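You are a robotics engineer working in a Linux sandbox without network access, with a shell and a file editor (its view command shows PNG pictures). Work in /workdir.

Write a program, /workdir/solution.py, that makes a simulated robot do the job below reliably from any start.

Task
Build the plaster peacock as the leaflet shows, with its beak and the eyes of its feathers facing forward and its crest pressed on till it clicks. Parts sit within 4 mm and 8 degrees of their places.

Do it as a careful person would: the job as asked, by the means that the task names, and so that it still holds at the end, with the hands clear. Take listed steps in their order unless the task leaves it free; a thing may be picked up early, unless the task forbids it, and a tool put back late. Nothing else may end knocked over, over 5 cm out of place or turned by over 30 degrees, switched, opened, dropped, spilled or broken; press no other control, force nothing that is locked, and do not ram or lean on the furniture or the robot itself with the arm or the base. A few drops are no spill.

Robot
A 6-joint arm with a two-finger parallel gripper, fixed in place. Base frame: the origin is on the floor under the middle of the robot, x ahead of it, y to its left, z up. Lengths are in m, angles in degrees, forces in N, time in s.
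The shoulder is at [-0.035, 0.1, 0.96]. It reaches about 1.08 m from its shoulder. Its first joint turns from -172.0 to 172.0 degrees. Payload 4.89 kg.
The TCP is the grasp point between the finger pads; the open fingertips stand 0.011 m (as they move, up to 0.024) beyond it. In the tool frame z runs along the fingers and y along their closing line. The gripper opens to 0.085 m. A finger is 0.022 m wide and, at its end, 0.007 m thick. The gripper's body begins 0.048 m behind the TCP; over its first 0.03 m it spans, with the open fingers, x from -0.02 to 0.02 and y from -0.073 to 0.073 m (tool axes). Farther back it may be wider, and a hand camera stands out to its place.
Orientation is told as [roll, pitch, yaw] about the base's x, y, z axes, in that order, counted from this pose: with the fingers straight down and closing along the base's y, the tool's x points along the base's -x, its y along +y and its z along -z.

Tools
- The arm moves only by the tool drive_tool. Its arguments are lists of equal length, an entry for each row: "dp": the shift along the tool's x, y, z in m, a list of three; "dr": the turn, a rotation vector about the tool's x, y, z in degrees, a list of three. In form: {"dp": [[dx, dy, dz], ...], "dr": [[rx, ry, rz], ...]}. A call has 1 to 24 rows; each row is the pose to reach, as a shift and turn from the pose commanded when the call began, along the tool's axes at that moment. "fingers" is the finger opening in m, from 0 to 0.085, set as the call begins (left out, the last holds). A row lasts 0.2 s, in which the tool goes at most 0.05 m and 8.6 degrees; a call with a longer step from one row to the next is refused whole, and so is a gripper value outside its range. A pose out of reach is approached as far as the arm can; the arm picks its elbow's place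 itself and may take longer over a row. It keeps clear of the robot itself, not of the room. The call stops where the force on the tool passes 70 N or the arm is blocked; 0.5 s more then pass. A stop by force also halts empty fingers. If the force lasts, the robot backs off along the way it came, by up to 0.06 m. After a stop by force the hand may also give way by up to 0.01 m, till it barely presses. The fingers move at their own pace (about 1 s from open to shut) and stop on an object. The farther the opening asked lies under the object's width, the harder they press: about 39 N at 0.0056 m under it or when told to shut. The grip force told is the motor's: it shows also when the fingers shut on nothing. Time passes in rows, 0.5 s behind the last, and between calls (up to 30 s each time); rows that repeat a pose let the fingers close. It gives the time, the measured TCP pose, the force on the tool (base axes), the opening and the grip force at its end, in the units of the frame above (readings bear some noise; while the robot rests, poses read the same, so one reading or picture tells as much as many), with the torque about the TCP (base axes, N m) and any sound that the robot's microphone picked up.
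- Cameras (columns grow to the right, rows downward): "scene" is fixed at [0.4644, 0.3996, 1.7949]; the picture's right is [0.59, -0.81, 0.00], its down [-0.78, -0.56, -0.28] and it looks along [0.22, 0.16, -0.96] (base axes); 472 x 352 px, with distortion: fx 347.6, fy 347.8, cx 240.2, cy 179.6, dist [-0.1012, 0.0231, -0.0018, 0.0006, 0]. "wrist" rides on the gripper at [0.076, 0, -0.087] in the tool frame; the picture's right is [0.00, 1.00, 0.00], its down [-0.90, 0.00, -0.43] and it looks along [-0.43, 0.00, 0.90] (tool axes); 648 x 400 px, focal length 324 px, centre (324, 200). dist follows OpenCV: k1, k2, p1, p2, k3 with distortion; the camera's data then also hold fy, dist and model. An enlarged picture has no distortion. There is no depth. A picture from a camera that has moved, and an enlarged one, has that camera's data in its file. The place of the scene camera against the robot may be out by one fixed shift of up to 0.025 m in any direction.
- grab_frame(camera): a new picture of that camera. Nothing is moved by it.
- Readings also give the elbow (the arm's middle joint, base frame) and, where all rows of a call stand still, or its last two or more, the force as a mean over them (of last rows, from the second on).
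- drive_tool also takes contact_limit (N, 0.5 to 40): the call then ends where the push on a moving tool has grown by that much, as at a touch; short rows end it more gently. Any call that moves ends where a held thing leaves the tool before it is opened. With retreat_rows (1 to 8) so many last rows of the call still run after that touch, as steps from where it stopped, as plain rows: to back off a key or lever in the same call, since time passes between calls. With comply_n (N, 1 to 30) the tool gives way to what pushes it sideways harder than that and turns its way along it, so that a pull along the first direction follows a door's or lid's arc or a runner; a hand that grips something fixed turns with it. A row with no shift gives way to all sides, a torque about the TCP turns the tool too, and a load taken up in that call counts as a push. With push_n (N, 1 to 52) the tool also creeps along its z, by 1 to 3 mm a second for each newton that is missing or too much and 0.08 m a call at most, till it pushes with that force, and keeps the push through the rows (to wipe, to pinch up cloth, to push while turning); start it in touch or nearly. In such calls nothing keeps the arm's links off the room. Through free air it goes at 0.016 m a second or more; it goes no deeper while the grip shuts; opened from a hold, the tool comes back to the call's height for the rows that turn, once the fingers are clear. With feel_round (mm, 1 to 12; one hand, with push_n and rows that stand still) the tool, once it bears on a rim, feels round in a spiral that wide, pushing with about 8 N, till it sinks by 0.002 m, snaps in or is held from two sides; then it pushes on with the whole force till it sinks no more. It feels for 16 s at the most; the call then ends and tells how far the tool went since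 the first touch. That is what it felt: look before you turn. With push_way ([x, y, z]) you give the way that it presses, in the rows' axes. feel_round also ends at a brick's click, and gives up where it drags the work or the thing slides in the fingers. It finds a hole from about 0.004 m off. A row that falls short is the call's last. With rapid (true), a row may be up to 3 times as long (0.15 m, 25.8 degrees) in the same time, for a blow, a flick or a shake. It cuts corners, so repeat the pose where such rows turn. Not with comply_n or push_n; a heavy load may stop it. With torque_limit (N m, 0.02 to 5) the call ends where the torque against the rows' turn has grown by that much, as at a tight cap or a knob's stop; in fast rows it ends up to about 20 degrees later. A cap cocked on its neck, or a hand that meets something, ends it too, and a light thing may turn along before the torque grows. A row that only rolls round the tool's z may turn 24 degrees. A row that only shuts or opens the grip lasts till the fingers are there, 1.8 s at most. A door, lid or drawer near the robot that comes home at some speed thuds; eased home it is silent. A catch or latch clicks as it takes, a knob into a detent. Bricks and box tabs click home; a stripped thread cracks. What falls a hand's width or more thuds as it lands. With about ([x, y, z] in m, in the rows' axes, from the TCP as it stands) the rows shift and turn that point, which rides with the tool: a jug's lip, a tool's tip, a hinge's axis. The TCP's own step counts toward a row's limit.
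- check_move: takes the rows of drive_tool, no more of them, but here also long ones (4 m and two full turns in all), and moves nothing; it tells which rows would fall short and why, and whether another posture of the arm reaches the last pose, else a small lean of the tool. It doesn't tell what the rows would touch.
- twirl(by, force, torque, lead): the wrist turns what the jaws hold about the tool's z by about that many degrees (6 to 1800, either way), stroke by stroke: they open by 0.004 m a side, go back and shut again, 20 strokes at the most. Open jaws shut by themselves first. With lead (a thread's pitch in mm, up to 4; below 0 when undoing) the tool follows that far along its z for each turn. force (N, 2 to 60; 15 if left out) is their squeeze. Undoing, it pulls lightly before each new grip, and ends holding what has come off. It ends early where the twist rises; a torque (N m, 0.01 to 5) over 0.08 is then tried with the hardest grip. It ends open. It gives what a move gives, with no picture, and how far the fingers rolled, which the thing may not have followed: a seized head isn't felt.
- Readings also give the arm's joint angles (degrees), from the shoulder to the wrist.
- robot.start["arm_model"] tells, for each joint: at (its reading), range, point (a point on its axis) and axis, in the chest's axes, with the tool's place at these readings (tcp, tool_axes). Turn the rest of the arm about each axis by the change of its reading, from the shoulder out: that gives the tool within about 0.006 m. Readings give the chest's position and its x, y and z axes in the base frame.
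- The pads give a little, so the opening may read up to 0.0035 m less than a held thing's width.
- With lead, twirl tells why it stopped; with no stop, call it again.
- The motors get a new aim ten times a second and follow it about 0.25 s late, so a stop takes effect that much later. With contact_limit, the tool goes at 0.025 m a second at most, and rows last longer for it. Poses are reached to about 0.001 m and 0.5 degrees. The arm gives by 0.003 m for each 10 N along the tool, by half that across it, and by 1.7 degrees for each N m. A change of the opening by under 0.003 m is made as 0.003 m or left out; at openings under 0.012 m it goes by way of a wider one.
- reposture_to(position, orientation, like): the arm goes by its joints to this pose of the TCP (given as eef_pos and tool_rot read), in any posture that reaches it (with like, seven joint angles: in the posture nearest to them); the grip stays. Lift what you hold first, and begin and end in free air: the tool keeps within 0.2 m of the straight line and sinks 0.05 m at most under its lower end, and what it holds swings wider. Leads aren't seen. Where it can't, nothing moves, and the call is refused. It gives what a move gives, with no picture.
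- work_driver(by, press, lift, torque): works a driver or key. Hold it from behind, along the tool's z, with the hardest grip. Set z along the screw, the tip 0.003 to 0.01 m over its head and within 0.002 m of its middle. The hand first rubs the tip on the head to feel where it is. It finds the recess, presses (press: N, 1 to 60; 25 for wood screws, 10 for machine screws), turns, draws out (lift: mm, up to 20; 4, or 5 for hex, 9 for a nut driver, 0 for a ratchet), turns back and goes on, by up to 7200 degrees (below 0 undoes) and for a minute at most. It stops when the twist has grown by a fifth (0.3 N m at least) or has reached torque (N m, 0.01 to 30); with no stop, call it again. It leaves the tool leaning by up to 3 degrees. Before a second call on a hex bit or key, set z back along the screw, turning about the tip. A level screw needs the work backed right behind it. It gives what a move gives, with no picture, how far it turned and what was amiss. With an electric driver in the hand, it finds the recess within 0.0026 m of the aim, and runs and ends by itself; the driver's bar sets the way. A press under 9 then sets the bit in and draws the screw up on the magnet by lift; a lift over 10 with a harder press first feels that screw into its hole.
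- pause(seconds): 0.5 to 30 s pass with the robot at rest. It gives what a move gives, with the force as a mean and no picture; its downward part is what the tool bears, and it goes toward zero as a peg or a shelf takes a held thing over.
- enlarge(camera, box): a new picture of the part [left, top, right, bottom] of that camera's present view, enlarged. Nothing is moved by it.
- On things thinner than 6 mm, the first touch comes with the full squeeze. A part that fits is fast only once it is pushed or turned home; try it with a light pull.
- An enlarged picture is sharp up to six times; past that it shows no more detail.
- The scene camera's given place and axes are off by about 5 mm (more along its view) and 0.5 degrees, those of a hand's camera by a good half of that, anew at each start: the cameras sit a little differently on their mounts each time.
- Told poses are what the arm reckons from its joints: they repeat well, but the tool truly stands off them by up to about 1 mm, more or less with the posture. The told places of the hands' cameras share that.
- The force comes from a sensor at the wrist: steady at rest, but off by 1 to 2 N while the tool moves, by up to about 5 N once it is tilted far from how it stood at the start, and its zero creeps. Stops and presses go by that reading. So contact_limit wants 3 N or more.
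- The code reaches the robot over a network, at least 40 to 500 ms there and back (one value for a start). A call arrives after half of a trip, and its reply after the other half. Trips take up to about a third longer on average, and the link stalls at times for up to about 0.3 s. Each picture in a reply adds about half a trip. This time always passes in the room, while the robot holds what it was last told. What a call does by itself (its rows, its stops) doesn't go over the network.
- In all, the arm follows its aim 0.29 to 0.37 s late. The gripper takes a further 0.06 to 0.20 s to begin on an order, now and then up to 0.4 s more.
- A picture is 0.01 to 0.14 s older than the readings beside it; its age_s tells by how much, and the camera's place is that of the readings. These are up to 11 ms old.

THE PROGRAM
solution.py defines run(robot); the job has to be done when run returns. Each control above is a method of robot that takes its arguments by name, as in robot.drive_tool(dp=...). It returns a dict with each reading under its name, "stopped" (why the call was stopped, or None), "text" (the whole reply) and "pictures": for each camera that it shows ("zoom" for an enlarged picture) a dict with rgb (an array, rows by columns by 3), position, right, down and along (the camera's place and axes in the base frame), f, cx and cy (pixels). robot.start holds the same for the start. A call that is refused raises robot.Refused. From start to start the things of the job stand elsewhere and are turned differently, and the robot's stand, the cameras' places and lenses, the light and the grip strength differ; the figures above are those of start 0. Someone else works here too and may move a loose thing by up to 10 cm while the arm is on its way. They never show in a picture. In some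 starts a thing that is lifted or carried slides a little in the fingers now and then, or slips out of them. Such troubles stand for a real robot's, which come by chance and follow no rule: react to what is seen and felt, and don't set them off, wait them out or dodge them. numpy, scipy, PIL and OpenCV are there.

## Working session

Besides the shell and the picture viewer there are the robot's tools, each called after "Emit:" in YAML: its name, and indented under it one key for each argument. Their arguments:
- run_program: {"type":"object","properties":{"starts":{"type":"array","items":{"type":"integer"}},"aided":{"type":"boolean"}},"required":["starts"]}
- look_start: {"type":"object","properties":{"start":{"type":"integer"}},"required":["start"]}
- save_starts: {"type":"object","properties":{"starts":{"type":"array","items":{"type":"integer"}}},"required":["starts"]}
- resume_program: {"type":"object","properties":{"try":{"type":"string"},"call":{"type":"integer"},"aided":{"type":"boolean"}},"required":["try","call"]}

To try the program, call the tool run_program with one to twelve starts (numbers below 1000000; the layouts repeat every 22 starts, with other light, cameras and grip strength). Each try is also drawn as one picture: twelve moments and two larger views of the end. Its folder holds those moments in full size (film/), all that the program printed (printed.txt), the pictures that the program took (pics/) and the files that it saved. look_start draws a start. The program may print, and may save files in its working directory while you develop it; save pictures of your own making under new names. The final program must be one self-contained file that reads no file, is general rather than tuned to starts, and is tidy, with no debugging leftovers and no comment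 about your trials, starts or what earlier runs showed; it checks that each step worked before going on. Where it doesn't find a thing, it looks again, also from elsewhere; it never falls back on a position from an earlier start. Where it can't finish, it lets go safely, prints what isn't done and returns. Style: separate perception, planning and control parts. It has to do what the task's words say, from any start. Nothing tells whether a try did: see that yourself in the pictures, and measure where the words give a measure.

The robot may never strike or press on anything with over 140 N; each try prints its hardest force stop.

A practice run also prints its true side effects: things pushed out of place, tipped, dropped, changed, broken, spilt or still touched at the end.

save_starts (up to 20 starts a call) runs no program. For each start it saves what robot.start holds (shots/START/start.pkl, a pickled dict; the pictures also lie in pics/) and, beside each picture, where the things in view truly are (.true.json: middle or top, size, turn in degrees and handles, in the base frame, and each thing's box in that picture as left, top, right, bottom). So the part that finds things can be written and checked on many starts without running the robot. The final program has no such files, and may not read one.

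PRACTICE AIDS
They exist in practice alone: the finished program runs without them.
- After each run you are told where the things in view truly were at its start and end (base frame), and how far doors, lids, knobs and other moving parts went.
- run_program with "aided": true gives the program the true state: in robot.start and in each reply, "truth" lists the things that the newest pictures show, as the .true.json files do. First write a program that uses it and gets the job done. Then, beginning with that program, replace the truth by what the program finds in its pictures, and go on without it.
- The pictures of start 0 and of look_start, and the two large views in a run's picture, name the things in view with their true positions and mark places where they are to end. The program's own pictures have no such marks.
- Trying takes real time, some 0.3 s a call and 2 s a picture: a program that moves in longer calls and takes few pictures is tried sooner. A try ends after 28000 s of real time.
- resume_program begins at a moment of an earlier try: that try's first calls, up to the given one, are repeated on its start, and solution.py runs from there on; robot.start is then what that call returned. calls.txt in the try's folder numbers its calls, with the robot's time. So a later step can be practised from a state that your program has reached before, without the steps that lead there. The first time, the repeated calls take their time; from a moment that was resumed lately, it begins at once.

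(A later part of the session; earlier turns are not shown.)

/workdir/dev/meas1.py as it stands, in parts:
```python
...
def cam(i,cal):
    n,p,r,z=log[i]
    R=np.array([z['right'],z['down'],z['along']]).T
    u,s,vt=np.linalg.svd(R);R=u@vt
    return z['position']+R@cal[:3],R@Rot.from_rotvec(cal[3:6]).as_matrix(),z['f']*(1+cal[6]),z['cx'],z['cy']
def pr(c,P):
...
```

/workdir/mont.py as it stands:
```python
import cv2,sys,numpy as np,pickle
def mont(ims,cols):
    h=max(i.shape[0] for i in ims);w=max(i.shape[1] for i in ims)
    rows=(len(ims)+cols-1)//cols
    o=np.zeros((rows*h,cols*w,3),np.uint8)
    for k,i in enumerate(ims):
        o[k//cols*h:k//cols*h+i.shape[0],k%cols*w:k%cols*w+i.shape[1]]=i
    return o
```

Emit:
run_program:
  starts: [0,2,5,7,8,11,13,14,16,17,19,21]
  aided: true

```text
start 0: the program ran to its end; ended at 47 s after 35 calls; force stops 0; side effects: none; picture: runs/008_start0/film.png
truly, at the start (base frame, m): peacock plinth middle [0.581, 0.662, 0.788], turned -147.0 degrees; peacock body middle [0.485, 0.512, 0.761], turned -152.0 degrees; peacock neck middle [0.914, 0.384, 0.784], turned -160.0 degrees; green tail feather middle [0.363, 0.737, 0.81], turned -51.0 degrees; yellow tail feather middle [0.701, 0.405, 0.81], turned -47.0 degrees; pink tail feather middle [0.287, 0.83, 0.81], turned -51.0 degrees; purple tail feather middle [0.742, 0.361, 0.81], turned -47.0 degrees; pink tail feather middle [0.66, 0.449, 0.81], turned -47.0 degrees; yellow tail feather middle [0.401, 0.691, 0.81], turned -51.0 degrees; green tail feather middle [0.325, 0.784, 0.81], turned -51.0 degrees; peacock crest middle [0.749, 0.622, 0.749], turned 162.0 degrees; drying block middle [0.344, 0.761, 0.755], turned -51.0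 degrees; drying block middle [0.681, 0.427, 0.755], turned -47.0 degrees
truly, at the end (base frame, m): peacock plinth middle [0.581, 0.662, 0.788], turned -147.0 degrees; peacock body middle [0.485, 0.512, 0.761], turned -152.0 degrees; peacock neck middle [0.914, 0.384, 0.784], turned -160.0 degrees; green tail feather middle [0.363, 0.737, 0.81], turned -51.0 degrees; pink tail feather middle [0.287, 0.83, 0.81], turned -51.0 degrees; pink tail feather middle [0.66, 0.449, 0.81], turned -47.0 degrees; yellow tail feather middle [0.401, 0.691, 0.81], turned -51.0 degrees; green tail feather middle [0.325, 0.784, 0.81], turned -51.0 degrees; peacock crest middle [0.749, 0.622, 0.749], turned 162.0 degrees; drying block middle [0.681, 0.427, 0.755], turned -47.0 degrees; leaflet middle [0.866, 0.801, 0.873], turned -25.0 degrees

start 2: the program ran to its end; ended at 54 s after 35 calls; force stops 0; side effects: none; picture: runs/008_start2/film.png
truly, at the start (base frame, m): peacock plinth middle [0.545, 0.68, 0.788], turned -55.0 degrees; peacock body middle [0.291, 0.667, 0.761], turned -163.0 degrees; peacock neck middle [0.629, 0.406, 0.784], turned -179.0 degrees; green tail feather middle [0.361, 0.855, 0.81], turned -66.0 degrees; yellow tail feather middle [0.75, 0.45, 0.81], turned -71.0 degrees; pink tail feather middle [0.312, 0.964, 0.81], turned -66.0 degrees; purple tail feather middle [0.77, 0.393, 0.81], turned -71.0 degrees; pink tail feather middle [0.731, 0.506, 0.81], turned -71.0 degrees; yellow tail feather middle [0.386, 0.8, 0.81], turned -66.0 degrees; green tail feather middle [0.337, 0.909, 0.81], turned -66.0 degrees; peacock crest middle [0.449, 0.543, 0.749], turned -47.0 degrees
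truly, at the end (base frame, m): peacock plinth middle [0.545, 0.68, 0.788], turned -55.0 degrees; peacock body middle [0.291, 0.667, 0.761], turned -163.0 degrees; peacock neck middle [0.629, 0.406, 0.784], turned -179.0 degrees; green tail feather middle [0.361, 0.855, 0.81], turned -66.0 degrees; yellow tail feather middle [0.75, 0.45, 0.81], turned -71.0 degrees; pink tail feather middle [0.312, 0.964, 0.81], turned -66.0 degrees; purple tail feather middle [0.77, 0.393, 0.81], turned -71.0 degrees; pink tail feather middle [0.731, 0.506, 0.81], turned -71.0 degrees; yellow tail feather middle [0.386, 0.8, 0.81], turned -66.0 degrees; green tail feather middle [0.337, 0.909, 0.81], turned -66.0 degrees; peacock crest middle [0.449, 0.543, 0.749], turned -47.0 degrees; drying block middle [0.741, 0.478, 0.755], turned -71.0 degrees

start 5: the program ran to its end; ended at 49 s after 35 calls; force stops 0; side effects: none; picture: runs/008_start5/film.png
truly, at the start (base frame, m): peacock plinth middle [0.542, 0.672, 0.788], turned -137.0 degrees; peacock body middle [0.307, 0.94, 0.761], turned -81.0 degrees; peacock neck middle [0.699, 0.357, 0.784], turned -35.0 degrees; green tail feather middle [0.288, 0.77, 0.81], turned -33.0 degrees; yellow tail feather middle [0.734, 0.466, 0.81], turned -47.0 degrees; pink tail feather middle [0.187, 0.835, 0.81], turned -33.0 degrees; purple tail feather middle [0.775, 0.422, 0.81], turned -47.0 degrees; pink tail feather middle [0.693, 0.509, 0.81], turned -47.0 degrees; yellow tail feather middle [0.339, 0.737, 0.81], turned -33.0 degrees; green tail feather middle [0.238, 0.802, 0.81], turned -33.0 degrees; peacock crest middle [0.574, 0.427, 0.749], turned -33.0 degrees
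truly, at the end (base frame, m): peacock plinth middle [0.542, 0.672, 0.788], turned -137.0 degrees; peacock body middle [0.307, 0.94, 0.761], turned -81.0 degrees; peacock neck middle [0.699, 0.357, 0.784], turned -35.0 degrees; green tail feather middle [0.288, 0.77, 0.81], turned -33.0 degrees; yellow tail feather middle [0.734, 0.466, 0.81], turned -47.0 degrees; pink tail feather middle [0.187, 0.835, 0.81], turned -33.0 degrees; purple tail feather middle [0.775, 0.422, 0.81], turned -47.0 degrees; pink tail feather middle [0.693, 0.509, 0.81], turned -47.0 degrees; yellow tail feather middle [0.339, 0.737, 0.81], turned -33.0 degrees; green tail feather middle [0.238, 0.802, 0.81], turned -33.0 degrees; peacock crest middle [0.574, 0.427, 0.749], turned -33.0 degrees; drying block middle [0.714, 0.488, 0.755], turned -47.0 degrees

start 7: the program ran to its end; ended at 47 s after 35 calls; force stops 0; side effects: none; picture: runs/008_start7/film.png
truly, at the start (base frame, m): peacock plinth middle [0.635, 0.64, 0.788], turned -45.0 degrees; peacock body middle [0.502, 0.576, 0.761], turned 36.0 degrees; peacock neck middle [0.582, 0.797, 0.784], turned 75.0 degrees; green tail feather middle [0.42, 0.812, 0.81], turned -45.0 degrees; yellow tail feather middle [0.787, 0.405, 0.81], turned -39.0 degrees; pink tail feather middle [0.336, 0.897, 0.81], turned -45.0 degrees; purple tail feather middle [0.834, 0.368, 0.81], turned -39.0 degrees; pink tail feather middle [0.74, 0.443, 0.81], turned -39.0 degrees; yellow tail feather middle [0.462, 0.769, 0.81], turned -45.0 degrees; green tail feather middle [0.378, 0.855, 0.81], turned -45.0 degrees; peacock crest middle [0.6, 0.499, 0.749], turned -144.0 degrees
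truly, at the end (base frame, m): peacock plinth middle [0.635, 0.64, 0.788], turned -45.0 degrees; peacock body middle [0.502, 0.576, 0.761], turned 36.0 degrees; peacock neck middle [0.582, 0.797, 0.784], turned 75.0 degrees; green tail feather middle [0.42, 0.812, 0.81], turned -45.0 degrees; yellow tail feather middle [0.787, 0.405, 0.81], turned -39.0 degrees; pink tail feather middle [0.336, 0.897, 0.81], turned -45.0 degrees; purple tail feather middle [0.834, 0.368, 0.81], turned -39.0 degrees; pink tail feather middle [0.74, 0.443, 0.81], turned -39.0 degrees; yellow tail feather middle [0.462, 0.769, 0.81], turned -45.0 degrees; green tail feather middle [0.378, 0.855, 0.81], turned -45.0 degrees; peacock crest middle [0.6, 0.499, 0.749], turned -144.0 degrees; drying block middle [0.764, 0.424, 0.755], turned -39.0 degrees

start 8: the program ran to its end; ended at 47 s after 35 calls; force stops 0; side effects: none; picture: runs/008_start8/film.png
truly, at the start (base frame, m): peacock plinth middle [0.569, 0.575, 0.788], turned -54.0 degrees; peacock body middle [0.467, 0.478, 0.761], turned -139.0 degrees; peacock neck middle [0.801, 0.482, 0.749], turned 149.0 degrees; green tail feather middle [0.39, 0.739, 0.81], turned -50.0 degrees; yellow tail feather middle [0.788, 0.374, 0.81], turned -38.0 degrees; pink tail feather middle [0.312, 0.83, 0.81], turned -50.0 degrees; purple tail feather middle [0.836, 0.337, 0.81], turned -38.0 degrees; pink tail feather middle [0.741, 0.411, 0.81], turned -38.0 degrees; yellow tail feather middle [0.429, 0.693, 0.81], turned -50.0 degrees; green tail feather middle [0.351, 0.784, 0.81], turned -50.0 degrees; peacock crest middle [0.741, 0.266, 0.749], turned -104.0 degrees; drying block middle [0.765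, 0.392, 0.755], turned -38.0 degrees; drying block middle [0.37, 0.761, 0.755], turned -50.0 degrees
truly, at the end (base frame, m): peacock plinth middle [0.569, 0.575, 0.788], turned -54.0 degrees; peacock body middle [0.467, 0.478, 0.761], turned -139.0 degrees; peacock neck middle [0.801, 0.482, 0.749], turned 149.0 degrees; green tail feather middle [0.39, 0.739, 0.81], turned -50.0 degrees; yellow tail feather middle [0.788, 0.374, 0.81], turned -38.0 degrees; pink tail feather middle [0.312, 0.83, 0.81], turned -50.0 degrees; purple tail feather middle [0.836, 0.337, 0.81], turned -38.0 degrees; pink tail feather middle [0.741, 0.411, 0.81], turned -38.0 degrees; yellow tail feather middle [0.429, 0.693, 0.81], turned -50.0 degrees; green tail feather middle [0.351, 0.784, 0.81], turned -50.0 degrees; peacock crest middle [0.741, 0.266, 0.749], turned -104.0 degrees; drying block middle [0.765, 0.392, 0.755], turned -38.0 degrees

start 11: the program ran to its end; ended at 57 s after 35 calls; force stops 0; side effects: none; picture: runs/008_start11/film.png
truly, at the start (base frame, m): peacock plinth middle [0.491, 0.521, 0.788], turned 52.0 degrees; peacock body middle [0.678, 0.594, 0.761], turned -100.0 degrees; peacock neck middle [0.803, 0.444, 0.784], turned -161.0 degrees; green tail feather middle [0.363, 0.739, 0.81], turned -28.0 degrees; yellow tail feather middle [0.729, 0.323, 0.81], turned -42.0 degrees; pink tail feather middle [0.257, 0.795, 0.81], turned -28.0 degrees; purple tail feather middle [0.773, 0.283, 0.81], turned -42.0 degrees; pink tail feather middle [0.684, 0.363, 0.81], turned -42.0 degrees; yellow tail feather middle [0.416, 0.712, 0.81], turned -28.0 degrees; green tail feather middle [0.31, 0.767, 0.81], turned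 -28.0 degrees; peacock crest middle [0.587, 0.433, 0.749], turned -129.0 degrees; drying block middle [0.706, 0.343, 0.755], turned -42.0 degrees
truly, at the end (base frame, m): peacock plinth middle [0.491, 0.521, 0.788], turned 52.0 degrees; peacock body middle [0.678, 0.594, 0.761], turned -100.0 degrees; peacock neck middle [0.803, 0.444, 0.784], turned -161.0 degrees; green tail feather middle [0.363, 0.739, 0.81], turned -28.0 degrees; yellow tail feather middle [0.729, 0.323, 0.81], turned -42.0 degrees; pink tail feather middle [0.257, 0.795, 0.81], turned -28.0 degrees; purple tail feather middle [0.773, 0.283, 0.81], turned -42.0 degrees; pink tail feather middle [0.684, 0.363, 0.81], turned -42.0 degrees; yellow tail feather middle [0.416, 0.712, 0.81], turned -28.0 degrees; green tail feather middle [0.31, 0.767, 0.81], turned -28.0 degrees; peacock crest middle [0.587, 0.433, 0.749], turned -129.0 degrees; drying block middle [0.706, 0.343, 0.755], turned -42.0 degrees

start 13: the program ran to its end; ended at 68 s after 35 calls; force stops 0; side effects: none; picture: runs/008_start13/film.png
truly, at the start (base frame, m): peacock plinth middle [0.504, 0.593, 0.788], turned 53.0 degrees; peacock body middle [0.245, 0.672, 0.761], turned 18.0 degrees; peacock neck middle [0.75, 0.269, 0.784], turned -110.0 degrees; green tail feather middle [0.328, 0.76, 0.81], turned -66.0 degrees; yellow tail feather middle [0.672, 0.394, 0.81], turned -21.0 degrees; pink tail feather middle [0.279, 0.87, 0.81], turned -66.0 degrees; purple tail feather middle [0.728, 0.373, 0.81], turned -21.0 degrees; pink tail feather middle [0.616, 0.416, 0.81], turned -21.0 degrees; yellow tail feather middle [0.352, 0.705, 0.81], turned -66.0 degrees; green tail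 feather middle [0.304, 0.815, 0.81], turned -66.0 degrees; peacock crest middle [0.902, 0.508, 0.749], turned 162.0 degrees
truly, at the end (base frame, m): peacock plinth middle [0.504, 0.593, 0.788], turned 53.0 degrees; peacock body middle [0.245, 0.672, 0.761], turned 18.0 degrees; peacock neck middle [0.75, 0.269, 0.784], turned -110.0 degrees; green tail feather middle [0.328, 0.76, 0.81], turned -66.0 degrees; yellow tail feather middle [0.672, 0.394, 0.81], turned -21.0 degrees; pink tail feather middle [0.279, 0.87, 0.81], turned -66.0 degrees; purple tail feather middle [0.728, 0.373, 0.81], turned -21.0 degrees; pink tail feather middle [0.616, 0.416, 0.81], turned -21.0 degrees; yellow tail feather middle [0.352, 0.705, 0.81], turned -66.0 degrees; green tail feather middle [0.304, 0.815, 0.81], turned -66.0 degrees; peacock crest middle [0.902, 0.508, 0.749], turned 162.0 degrees; drying block middle [0.644, 0.405, 0.755], turned -21.0 degrees

start 14: the program ran to its end; ended at 50 s after 35 calls; force stops 0; side effects: none; picture: runs/008_start14/film.png
truly, at the start (base frame, m): peacock plinth middle [0.531, 0.759, 0.788], turned -43.0 degrees; peacock body middle [0.39, 0.696, 0.761], turned 78.0 degrees; peacock neck middle [0.718, 0.476, 0.784], turned -110.0 degrees; green tail feather middle [0.291, 0.848, 0.81], turned -30.0 degrees; yellow tail feather middle [0.78, 0.547, 0.81], turned -49.0 degrees; pink tail feather middle [0.187, 0.907, 0.81], turned -30.0 degrees; purple tail feather middle [0.82, 0.502, 0.81], turned -49.0 degrees; pink tail feather middle [0.74, 0.592, 0.81], turned -49.0 degrees; yellow tail feather middle [0.343, 0.818, 0.81], turned -30.0 degrees; green tail feather middle [0.239, 0.877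, 0.81], turned -30.0 degrees; peacock crest middle [0.652, 0.683, 0.749], turned -8.0 degrees
truly, at the end (base frame, m): peacock plinth middle [0.531, 0.759, 0.788], turned -43.0 degrees; peacock body middle [0.39, 0.696, 0.761], turned 78.0 degrees; peacock neck middle [0.718, 0.476, 0.784], turned -110.0 degrees; green tail feather middle [0.291, 0.848, 0.81], turned -30.0 degrees; yellow tail feather middle [0.78, 0.547, 0.81], turned -49.0 degrees; pink tail feather middle [0.187, 0.907, 0.81], turned -30.0 degrees; purple tail feather middle [0.82, 0.502, 0.81], turned -49.0 degrees; pink tail feather middle [0.74, 0.592, 0.81], turned -49.0 degrees; yellow tail feather middle [0.343, 0.818, 0.81], turned -30.0 degrees; green tail feather middle [0.239, 0.877, 0.81], turned -30.0 degrees; peacock crest middle [0.652, 0.683, 0.749], turned -8.0 degrees; drying block middle [0.76, 0.57, 0.755], turned -49.0 degrees; leaflet middle [0.74, 0.935, 0.873], turned -58.0 degrees

start 16: the program ran to its end; ended at 57 s after 35 calls; force stops 0; side effects: none; picture: runs/008_start16/film.png
truly, at the start (base frame, m): peacock plinth middle [0.541, 0.62, 0.788], turned 55.0 degrees; peacock body middle [0.253, 0.725, 0.761], turned -165.0 degrees; peacock neck middle [0.828, 0.454, 0.784], turned 36.0 degrees; green tail feather middle [0.373, 0.788, 0.81], turned -32.0 degrees; yellow tail feather middle [0.761, 0.374, 0.81], turned -28.0 degrees; pink tail feather middle [0.271, 0.851, 0.81], turned -32.0 degrees; purple tail feather middle [0.815, 0.346, 0.81], turned -28.0 degrees; pink tail feather middle [0.708, 0.402, 0.81], turned -28.0 degrees; yellow tail feather middle [0.424, 0.757, 0.81], turned -32.0 degrees; green tail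 feather middle [0.322, 0.82, 0.81], turned -32.0 degrees; peacock crest middle [0.511, 0.413, 0.749], turned -75.0 degrees
truly, at the end (base frame, m): peacock plinth middle [0.541, 0.62, 0.788], turned 55.0 degrees; peacock body middle [0.253, 0.725, 0.761], turned -165.0 degrees; peacock neck middle [0.828, 0.454, 0.784], turned 36.0 degrees; green tail feather middle [0.373, 0.788, 0.81], turned -32.0 degrees; yellow tail feather middle [0.761, 0.374, 0.81], turned -28.0 degrees; pink tail feather middle [0.271, 0.851, 0.81], turned -32.0 degrees; purple tail feather middle [0.815, 0.346, 0.81], turned -28.0 degrees; pink tail feather middle [0.708, 0.402, 0.81], turned -28.0 degrees; yellow tail feather middle [0.424, 0.757, 0.81], turned -32.0 degrees; green tail feather middle [0.322, 0.82, 0.81], turned -32.0 degrees; peacock crest middle [0.511, 0.413, 0.749], turned -75.0 degrees; drying block middle [0.735, 0.388, 0.755], turned -28.0 degrees

start 17: the program ran to its end; ended at 46 s after 35 calls; force stops 0; side effects: none; picture: runs/008_start17/film.png
truly, at the start (base frame, m): peacock plinth middle [0.555, 0.551, 0.788], turned 33.0 degrees; peacock body middle [0.285, 0.698, 0.761], turned 30.0 degrees; peacock neck middle [0.75, 0.522, 0.784], turned -69.0 degrees; green tail feather middle [0.406, 0.788, 0.81], turned -49.0 degrees; yellow tail feather middle [0.737, 0.344, 0.81], turned -64.0 degrees; pink tail feather middle [0.328, 0.879, 0.81], turned -49.0 degrees; purple tail feather middle [0.763, 0.29, 0.81], turned -64.0 degrees; pink tail feather middle [0.711, 0.398, 0.81], turned -64.0 degrees; yellow tail feather middle [0.445, 0.743, 0.81], turned -49.0 degrees; green tail feather middle [0.367, 0.834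, 0.81], turned -49.0 degrees; peacock crest middle [0.622, 0.317, 0.749], turned 168.0 degrees
truly, at the end (base frame, m): peacock plinth middle [0.555, 0.551, 0.788], turned 33.0 degrees; peacock body middle [0.285, 0.698, 0.761], turned 30.0 degrees; peacock neck middle [0.75, 0.522, 0.784], turned -69.0 degrees; green tail feather middle [0.406, 0.788, 0.81], turned -49.0 degrees; yellow tail feather middle [0.737, 0.344, 0.81], turned -64.0 degrees; pink tail feather middle [0.328, 0.879, 0.81], turned -49.0 degrees; purple tail feather middle [0.763, 0.29, 0.81], turned -64.0 degrees; pink tail feather middle [0.711, 0.398, 0.81], turned -64.0 degrees; yellow tail feather middle [0.445, 0.743, 0.81], turned -49.0 degrees; green tail feather middle [0.367, 0.834, 0.81], turned -49.0 degrees; peacock crest middle [0.622, 0.317, 0.749], turned 168.0 degrees; drying block middle [0.724, 0.371, 0.755], turned -64.0 degrees

start 19: the program ran to its end; ended at 55 s after 35 calls; force stops 0; side effects: none; picture: runs/008_start19/film.png
truly, at the start (base frame, m): peacock plinth middle [0.619, 0.511, 0.788], turned -127.0 degrees; peacock body middle [0.507, 0.368, 0.761], turned 3.0 degrees; peacock neck middle [0.393, 0.427, 0.784], turned 3.0 degrees; green tail feather middle [0.392, 0.713, 0.81], turned -62.0 degrees; yellow tail feather middle [0.735, 0.233, 0.81], turned -35.0 degrees; pink tail feather middle [0.335, 0.818, 0.81], turned -62.0 degrees; purple tail feather middle [0.785, 0.199, 0.81], turned -35.0 degrees; pink tail feather middle [0.686, 0.268, 0.81], turned -35.0 degrees; yellow tail feather middle [0.42, 0.66, 0.81], turned -62.0 degrees; green tail feather middle [0.363, 0.765, 0.81], turned -62.0 degrees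; peacock crest middle [0.785, 0.51, 0.749], turned -41.0 degrees; drying block middle [0.711, 0.25, 0.755], turned -35.0 degrees
truly, at the end (base frame, m): peacock plinth middle [0.619, 0.511, 0.788], turned -127.0 degrees; peacock body middle [0.507, 0.368, 0.761], turned 3.0 degrees; peacock neck middle [0.393, 0.427, 0.784], turned 3.0 degrees; green tail feather middle [0.392, 0.713, 0.81], turned -62.0 degrees; yellow tail feather middle [0.735, 0.233, 0.81], turned -35.0 degrees; pink tail feather middle [0.335, 0.818, 0.81], turned -62.0 degrees; purple tail feather middle [0.785, 0.199, 0.81], turned -35.0 degrees; pink tail feather middle [0.686, 0.268, 0.81], turned -35.0 degrees; yellow tail feather middle [0.42, 0.66, 0.81], turned -62.0 degrees; green tail feather middle [0.363, 0.765, 0.81], turned -62.0 degrees; peacock crest middle [0.785, 0.51, 0.749], turned -41.0 degrees; drying block middle [0.711, 0.25, 0.755], turned -35.0 degrees; leaflet middle [0.781, 0.756, 0.873], turned -42.0 degrees

start 21: the program ran to its end; ended at 56 s after 35 calls; force stops 0; side effects: none; picture: runs/008_start21/film.png
truly, at the start (base frame, m): peacock plinth middle [0.454, 0.628, 0.788], turned -149.0 degrees; peacock body middle [0.169, 0.762, 0.761], turned -98.0 degrees; peacock neck middle [0.75, 0.268, 0.784], turned -50.0 degrees; green tail feather middle [0.307, 0.835, 0.81], turned -32.0 degrees; yellow tail feather middle [0.717, 0.498, 0.81], turned -32.0 degrees; pink tail feather middle [0.205, 0.898, 0.81], turned -32.0 degrees; purple tail feather middle [0.768, 0.467, 0.81], turned -32.0 degrees; pink tail feather middle [0.666, 0.53, 0.81], turned -32.0 degrees; yellow tail feather middle [0.358, 0.803, 0.81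], turned -32.0 degrees; green tail feather middle [0.256, 0.866, 0.81], turned -32.0 degrees; peacock crest middle [0.511, 0.398, 0.749], turned 0.0 degrees; drying block middle [0.282, 0.851, 0.755], turned -32.0 degrees
truly, at the end (base frame, m): peacock plinth middle [0.454, 0.628, 0.788], turned -149.0 degrees; peacock body middle [0.169, 0.762, 0.761], turned -98.0 degrees; peacock neck middle [0.75, 0.268, 0.784], turned -50.0 degrees; green tail feather middle [0.307, 0.835, 0.81], turned -32.0 degrees; yellow tail feather middle [0.717, 0.498, 0.81], turned -32.0 degrees; pink tail feather middle [0.205, 0.898, 0.81], turned -32.0 degrees; purple tail feather middle [0.768, 0.467, 0.81], turned -32.0 degrees; pink tail feather middle [0.666, 0.53, 0.81], turned -32.0 degrees; yellow tail feather middle [0.358, 0.803, 0.81], turned -32.0 degrees; green tail feather middle [0.256, 0.866, 0.81], turned -32.0 degrees; peacock crest middle [0.511, 0.398, 0.749], turned 0.0 degrees; drying block middle [0.692, 0.514, 0.755], turned -32.0 degrees
```

```bash
cd /workdir; mkdir -p data; for s in 0 2 5 7 8 11 13 14 16 17 19 21; do cp runs/008_start$s/data.pkl data/$s.pkl; done; python3 -c "
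from mont import *
ims=[]
for s in (0,2,8,14):
    T,log=pickle.load(open(f'data/{s}.pkl','rb'))
    ims+=[l[3]['rgb'][:,:,::-1] for l in log if l[0]=='over']
cv2.imwrite('m0.png',mont(ims,3))
for s in (0,2,5,7,8,11,13,14,16,17,19,21):
    T,log=pickle.load(open(f'data/{s}.pkl','rb'))
    print(s,[(o['centre'],o['size'],o['yaw']) for o in T if 'leaf' in o['name']], len(T))
print(set(o['name'] for o in T))
"
```

```text
0 [([0.866, 0.801, 0.873], [0.42, 0.193, 0.265], -25.0)] 14
2 [([0.656, 0.923, 0.873], [0.42, 0.193, 0.265], -36.0)] 14
5 [([0.75, 0.84, 0.873], [0.42, 0.193, 0.265], -31.0)] 14
7 [([0.736, 0.885, 0.873], [0.42, 0.193, 0.265], -39.0)] 14
8 [([0.83, 0.664, 0.873], [0.42, 0.193, 0.265], -48.0)] 14
11 [([0.724, 0.864, 0.873], [0.42, 0.193, 0.265], -25.0)] 14
13 [([0.651, 0.855, 0.873], [0.42, 0.193, 0.265], -28.0)] 14
14 [([0.74, 0.935, 0.873], [0.42, 0.193, 0.265], -58.0)] 14
16 [([0.7, 0.862, 0.873], [0.42, 0.193, 0.265], -42.0)] 14
17 [([0.715, 0.853, 0.873], [0.42, 0.193, 0.265], -28.0)] 14
19 [([0.781, 0.756, 0.873], [0.42, 0.193, 0.265], -42.0)] 14
21 [([0.719, 0.753, 0.873], [0.42, 0.193, 0.265], -49.0)] 14
{'peacock plinth', 'yellow tail feather', 'peacock neck', 'drying block', 'leaflet', 'peacock body', 'green tail feather', 'peacock crest', 'pink tail feather', 'purple tail feather'}
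```

View /workdir/m0.png

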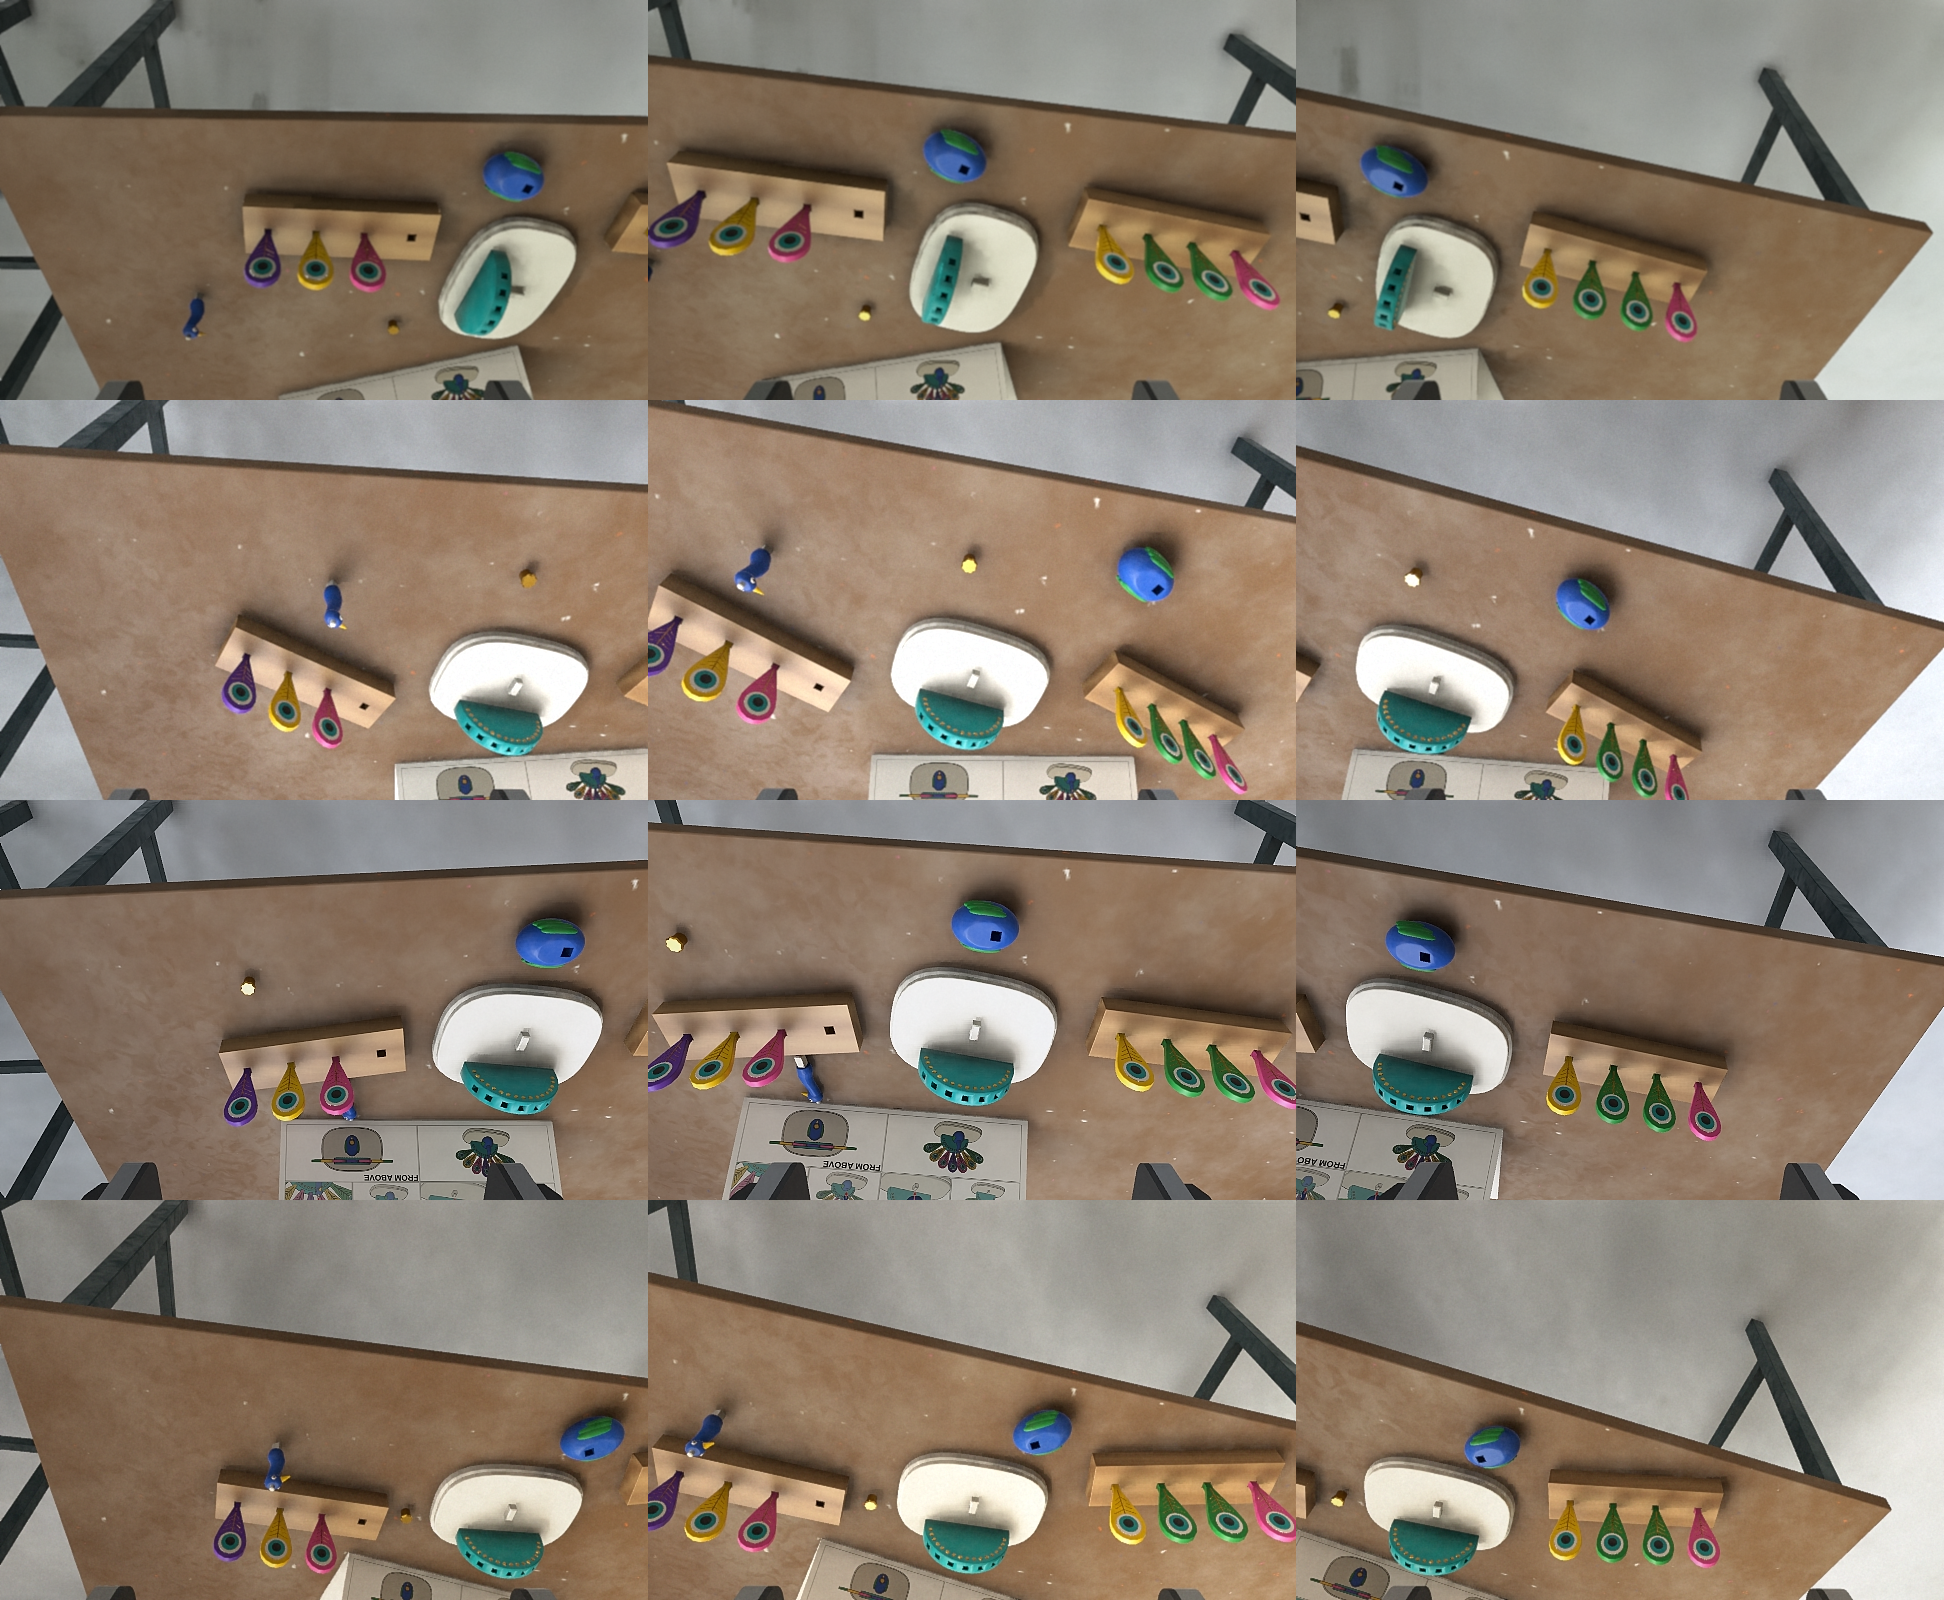

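```bash
cd /workdir; mkdir -p src; cat > src/a_geometry.py <<'E'
"""Builds the plaster peacock: feathers from the outside in, then body, neck and crest.

Lengths are in metres and angles in degrees; a pose is a 4 x 4 matrix.
Parts of the program: geometry, the kit, perception, planning, control, the job.
"""
import itertools

import cv2
import numpy as np
from scipy.optimize import least_squares
from scipy.spatial import ConvexHull
from scipy.spatial.transform import Rotation

MM = 0.001
UP = np.array([0.0, 0.0, 1.0])


class Trouble(Exception):
    """A step did not work; the job may try it again."""


# ============================================================================
# Geometry
# ============================================================================

def rigid(rotation=None, position=(0, 0, 0)):
    pose = np.eye(4)
    if rotation is not None:
        pose[:3, :3] = rotation
    pose[:3, 3] = position
    return pose


def shift(x=0.0, y=0.0, z=0.0):
    return rigid(position=(x, y, z))


def turn(axis, degrees):
    """A turn about the axis 'x', 'y' or 'z'."""
    i, j = {"x": (1, 2), "y": (2, 0), "z": (0, 1)}[axis]
    c, s = np.cos(np.radians(degrees)), np.sin(np.radians(degrees))
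    pose = np.eye(4)
    pose[i, i], pose[i, j], pose[j, i], pose[j, j] = c, -s, s, c
    return pose


def twist(step):
    """The pose of a shift step[:3] and a rotation vector step[3:]."""
    return rigid(cv2.Rodrigues(np.radians(np.array(step[3:], float)))[0], step[:3])


def untwist(pose):
    return np.r_[pose[:3, 3], Rotation.from_matrix(pose[:3, :3]).as_rotvec(degrees=True)]


def inverse(pose):
    return rigid(pose[:3, :3].T, -pose[:3, :3].T @ pose[:3, 3])


def moved(pose, points):
    return np.asarray(points) @ pose[:3, :3].T + pose[:3, 3]


def unit(vectors):
    return vectors / np.linalg.norm(vectors, axis=-1, keepdims=True)


def gap(a, b):
    """Distance and angle between two poses."""
    step = untwist(inverse(a) @ b)
    return np.linalg.norm(step[:3]), np.linalg.norm(step[3:])


def between(a, b, share):
    return a @ twist(untwist(inverse(a) @ b) * share)


def heading(vector):
    return np.degrees(np.arctan2(vector[1], vector[0]))


def lean(vector):
    """Angle of a unit vector from straight up."""
    return np.degrees(np.arccos(np.clip(vector[2], -1, 1)))


def box_corners(low, high):
    return np.array(list(itertools.product(*zip(low, high))), float)


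def ring(rx, ry, z, y=0.0, count=24, power=2.0):
    """Points of a level ellipse (or a squarer oval) about the z axis."""
    a = np.linspace(0, 2 * np.pi, count, endpoint=False)
    c, s = np.cos(a), np.sin(a)
    scale = (abs(c) ** power + abs(s) ** power) ** (-1 / power)
    return np.c_[rx * c * scale, y + ry * s * scale, np.full(count, z)]


def ovoid(radii, centre, low, high, count=32):
    """Points of an ellipsoid that is cut off flat at two heights."""
    ends = np.arcsin(np.clip((np.array([low, high]) - centre[2]) / radii[2], -0.995, 0.995))
    return np.vstack([ring(radii[0] * np.cos(a), radii[1] * np.cos(a), radii[2] * np.sin(a), count=count)
                      for a in np.linspace(*ends, count // 2 - 2)]) + centre


def slab(outline, front, back):
    """An outline in x and z, drawn out along y."""
    return np.array([(x, y, z) for x, z in np.asarray(outline)[:, :2] for y in (front, back)])


class Piece:
    """A convex solid of one paint, given by points in millimetres."""

    def __init__(self, paint, points, traced=True):
        hull = ConvexHull(np.asarray(points) * MM)
        self.paint, self.traced = paint, traced
        self.points = hull.points[hull.vertices]
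        self.planes = hull.equations[np.unique(hull.equations.round(7), axis=0, return_index=True)[1]]
        self.centre = (self.points.min(0) + self.points.max(0)) / 2
        self.radius = np.linalg.norm(self.points - self.centre, axis=1).max()

    def ray_depths(self, origin, rays):
        """How far each unit ray runs till it enters the solid; infinite where it misses."""
        depths = np.full(len(rays), np.inf)
        to_centre = self.centre - origin
        near = np.flatnonzero(to_centre @ to_centre - (rays @ to_centre) ** 2 < self.radius ** 2)
        if len(near):
            rate = rays[near] @ self.planes[:, :3].T
            at = -(self.planes[:, :3] @ origin + self.planes[:, 3]) / np.where(rate == 0, 1e-12, rate)
            enters = np.where(rate < 0, at, -np.inf).max(1)
            leaves = np.where(rate >= 0, at, np.inf).min(1)
            depths[near] = np.where((enters < leaves) & (enters > 0), enters, np.inf)
        return depths
E
cat > dev/model.py <<'E'
D=dict(fan_y=42.,fan_z=34.,fan_r=62.,fan_t=11.,step=19.5,sock=4.4,dot_r=53.7,dot_s=2.6,dot_y=.5,dot_z=34.,
 sx=105.5,sy=78.,sp=3.3,sh=10.,tx=102.,ty=74.5,th=24.,peg_y=-12.,peg_z=34.,
 f0=4.3,f1=12.9,f2=18.7,f3=20.4,f4=20.,f5=17.,f6=11.5,f7=4.,ft=4.,fz=120.,fp=4.,e1x=14.5,e1z=17.8,e1c=94.5,e2x=11.2,e2z=14.3,e2c=93.5,e3x=6.2,e3z=7.6,e3c=92.5,
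 bx=23.,by=37.,bz=26.,bc=21.,hole_y=-10.,hole=5.4,bt=43.,
 n0=8.5,n0y=0.,n1=10.3,n1y=-0.5,n2=9.6,n2y=-3.,n3=8.2,n3y=-3.5,n4=7.3,n4y=-1.,n5=6.8,n5y=1.5,npg=5.,nz0=16.,
 hx=9.,hy=11.,hz=9.,hcy=-1.,hcz=74.,ht=81.,pin=3.,pint=88.5,bky=-22.5,bkz=71.,bk0z=73.5,bkr=3.8,
 c0=6.8,c1=8.9,c2=7.7,cz0=9.,cz1=17.,cz2=19.,ksock=4.8)
def plinth(d):
    a=np.radians(np.linspace(0,180,49))
    out=np.r_[np.c_[d['fan_r']*np.cos(a),d['fan_z']+d['fan_r']*np.sin(a)],[(-d['fan_r'],d['th']),(d['fan_r'],d['th'])]]
    P=[Piece('teal',slab(out,d['fan_y']-d['fan_t'],d['fan_y']+d['fan_t']))]
    for k in range(-3,4):
        T=rigid(turn('y',k*d['step'])[:3,:3],(0,d['fan_y'],d['fan_z']))
        s=d['sock'];r=d['fan_r']
        P.append(Piece('dark',moved(T,slab([(-s,r-s*s/2/r+.04),(0,r+.05),(s,r-s*s/2/r+.04)],-s,s))))
    for k in range(-8,9):
        c=d['dot_r']*np.array([np.sin(np.radians(10*k)),np.cos(np.radians(10*k)),0])+[0,d['dot_z'],0]
        y=d['fan_y']-d['fan_t']-d['dot_y']
        P.append(Piece('gold',slab(ring(d['dot_s'],d['dot_s'],0,count=12)+c,y,y+.05)))
    P.append(Piece('white',np.r_[ring(d['sx'],d['sy'],0,count=48,power=d['sp']),ring(d['sx'],d['sy'],d['sh'],count=48,power=d['sp']),ring(d['tx'],d['ty'],d['th'],count=48,power=d['sp'])]))
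    return P
def feather(d,paint='purple'):
    half=[(d['f0'],30),(d['f1'],60),(d['f2'],80),(d['f3'],91),(d['f4'],100),(d['f5'],109),(d['f6'],116),(d['f7'],d['fz'])]
    t=d['ft']
    P=[Piece(paint,slab([(s*x,z) for x,z in half for s in(-1,1)],-t,t)),Piece(paint,box_corners((-d['fp'],-t,0),(d['fp'],t,30)))]
    for k,p in ((1,'white'),(2,'teal'),(3,'dark')):
        P.append(Piece(p,slab(ring(d[f'e{k}x'],d[f'e{k}z'],0,d[f'e{k}c']),-t-.1*k-.1,-t-.1*k-.08)))
    return P
def body(d):
    P=[Piece('blue',ovoid((d['bx'],d['by'],d['bz']),(0,0,d['bc']),0,d['bt'],40)),Piece('dark',box_corners((-d['hole'],d['hole_y']-d['hole'],d['bt']),(d['hole'],d['hole_y']+d['hole'],d['bt']+.03)))]
    for s in (-1,1):
        P.append(Piece('green',np.r_[ovoid((5,23,6),(s*20,2,28),0,99,12),ovoid((5,16,5),(s*19,12,16),0,99,12)],traced=False))
    return P
def neck(d):
    R=[ring(d[f'n{k}'],d[f'n{k}'],z,d[f'n{k}y'],16) for k,z in enumerate((d['nz0'],26,36,46,56,68))]
    P=[Piece('blue',np.r_[a,b]) for a,b in zip(R,R[1:])]
    P.append(Piece('blue',ovoid((d['hx'],d['hy'],d['hz']),(0,d['hcy'],d['hcz']),0,d['ht'],24)))
    P.append(Piece('white',box_corners((-d['npg'],-d['npg'],0),(d['npg'],d['npg'],d['nz0']))))
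    P.append(Piece('white',np.r_[ring(d['pin'],d['pin'],d['ht'],count=12),ring(d['pin'],d['pin'],d['pint']-1,count=12),ring(d['pin']-1,d['pin']-1,d['pint'],count=12)]))
    P.append(Piece('yellow',np.r_[slab(ring(d['bkr'],d['bkr'],0,d['bk0z'],12),-11,-11),slab(ring(.5,.5,0,d['bkz'],6),d['bky'],d['bky'])]))
    return P
def crest(d):
    return [Piece('gold',np.r_[ring(d['c0'],d['c0'],0),ring(d['c0'],d['c0'],d['cz0'])]),Piece('gold',np.r_[ring(d['c0'],d['c0'],d['cz0']),ring(d['c1'],d['c1'],d['cz1']),ring(d['c2'],d['c2'],d['cz2'])])]
def block(d):
    s=d['ksock']
    return [Piece('wood',box_corners((-120,-35,0),(120,35,30)))]+[Piece('dark',box_corners((x-s,-s,30),(x+s,s,30.03))) for x in (-90,-30,30,90)]
def leaflet(d):
    return [Piece('white',slab([(-210,0),(210,0)],-96.5,96.5).tolist()+slab([(-210,265),(210,265)],40,41).tolist())]
def truth_things(T):
    out=[]
    for o in T:
        n=o['name'];c=o['centre'];p=rigid(turn('z',o['yaw'])[:3,:3],(c[0],c[1],.74))
        if o['tilt']>5: continue
        if 'feather' in n: out.append((n.split()[0],feather(D,n.split()[0]),p@shift(z=.01)))
        elif 'neck' in n: out.append(('neck',neck(D),p@shift(y=.0062)))
        else: k=n.split()[-1]; out.append((k,globals()[k](D),p))
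    return out
E
cat > dev/colors.py <<'E'
import pickle,glob,collections
exec(open('src/a_geometry.py').read());exec(open('dev/model.py').read())
S=collections.defaultdict(list)
for f in sorted(glob.glob('data/*.pkl')):
    T,log=pickle.load(open(f,'rb')); th=truth_things(T)
    for n,_,_,z in log:
        if n in('scene','wide'): continue
        h,w=z['rgb'].shape[:2]; v,u=np.mgrid[0:h:3,0:w:3]
        R=np.array([z['right'],z['down'],z['along']]).T
        rays=unit(np.c_[(u.ravel()+.5-z['cx'])/z['f'],(v.ravel()+.5-z['cy'])/z['f'],np.ones(u.size)]@R.T)
        best=np.full(len(rays),np.inf);lab=np.zeros(len(rays),int);names=['bg']
        for k,P,pose in th:
            I=inverse(pose);o=moved(I,z['position']);r=rays@I[:3,:3].T
            for p in P:
                nm=('feather' if len(P)==5 and k!='block' else k)+':'+p.paint
                if nm not in names: names.append(nm)
                d=p.ray_depths(o,r);m=d<best;best[m]=d[m];lab[m]=names.index(nm)
        lab=lab.reshape(u.shape); im=cv2.GaussianBlur(z['rgb'],(0,0),.8)[v,u]
        e=max(1,int(z['f']*.004/(.7 if n=='over' else .33)/3))
        for i,nm in enumerate(names):
            m=cv2.erode((lab==i).astype(np.uint8),np.ones((2*e+1,2*e+1)))>0
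            if nm=='bg':
                t=(0.74-z['position'][2])/rays[:,2];P=z['position']+rays*t[:,None]
                m&=((np.hypot(P[:,0]-.06,P[:,1])>.66)&(np.hypot(P[:,0]-.06,P[:,1])<.95)&(P[:,1]>.3)&(P[:,0]>.25)).reshape(u.shape)
            m[-25:]=0
            if m.any(): S[nm].append(im[m][::max(1,m.sum()//300)])
import sys
pl=np.zeros((520,1440,3),np.uint8)+255
for nm in sorted(S):
    c=np.vstack(S[nm]); hsv=cv2.cvtColor(c[None].astype(np.float32)/255,cv2.COLOR_RGB2HSV)[0]
    if 'pink' in nm: hsv[:,0]=(hsv[:,0]+180)%360+180
    print('%-16s'%nm,len(c),*[np.percentile(hsv[:,k],[2,10,50,90,98]).round(2 if k else 0) for k in range(3)])
E
python3 dev/colors.py
```

```text
bg               49168 [23. 25. 28. 32. 34.] [0.24 0.28 0.35 0.43 0.48] [0.26 0.35 0.5  0.61 0.68]
block:dark       16 [18. 20. 26. 33. 35.] [0.27 0.39 0.77 0.89 0.92] [0.06 0.07 0.12 0.47 0.7 ]
block:wood       24732 [25. 28. 31. 34. 36.] [0.24 0.3  0.45 0.56 0.6 ] [0.19 0.28 0.59 0.81 0.95]
body:blue        10936 [172. 219. 221. 223. 225.] [0.45 0.52 0.69 0.76 0.79] [0.31 0.41 0.67 0.85 0.93]
body:dark        187 [220. 221. 227. 233. 235.] [0.49 0.71 0.92 0.97 1.  ] [0.09 0.1  0.16 0.8  0.88]
body:green       3368 [114. 119. 127. 134. 152.] [0.51 0.57 0.62 0.67 0.7 ] [0.22 0.25 0.32 0.59 0.66]
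crest:gold       7328 [28. 32. 41. 60. 62.] [0.07 0.15 0.73 0.84 0.92] [0.24 0.31 0.69 1.   1.  ]
feather:dark     2 [22. 24. 35. 45. 47.] [0.16 0.17 0.22 0.28 0.29] [0.13 0.13 0.14 0.15 0.15]
feather:green    1096 [ 53.  68.  97. 129. 134.] [0.24 0.46 0.59 0.65 0.69] [0.2  0.25 0.32 0.51 0.77]
feather:pink     1491 [323. 327. 341. 354. 376.] [0.28 0.43 0.61 0.66 0.68] [0.35 0.43 0.56 0.95 0.97]
feather:purple   690 [ 21. 266. 280. 323. 344.] [0.16 0.32 0.49 0.59 0.62] [0.19 0.24 0.32 0.52 0.72]
feather:yellow   1862 [32. 39. 44. 52. 57.] [0.38 0.53 0.91 0.96 0.98] [0.39 0.45 0.61 0.96 0.97]
leaflet:white    15249 [ 22.  29.  39.  90. 224.] [0.01 0.04 0.1  0.23 0.55] [0.17 0.33 0.59 0.7  0.79]
neck:blue        9131 [ 48. 219. 221. 225. 233.] [0.14 0.52 0.69 0.76 0.79] [0.2  0.24 0.35 0.55 0.69]
plinth:dark      613 [150. 168. 179. 183. 191.] [0.48 0.64 0.87 1.   1.  ] [0.   0.01 0.08 0.49 0.67]
plinth:teal      26077 [146. 167. 177. 183. 185.] [0.2  0.38 0.65 0.78 0.83] [0.2  0.27 0.47 0.69 0.76]
plinth:white     34531 [ 22.  32.  49. 135. 180.] [0.   0.02 0.07 0.17 0.23] [0.32 0.47 0.85 1.   1.  ]
```

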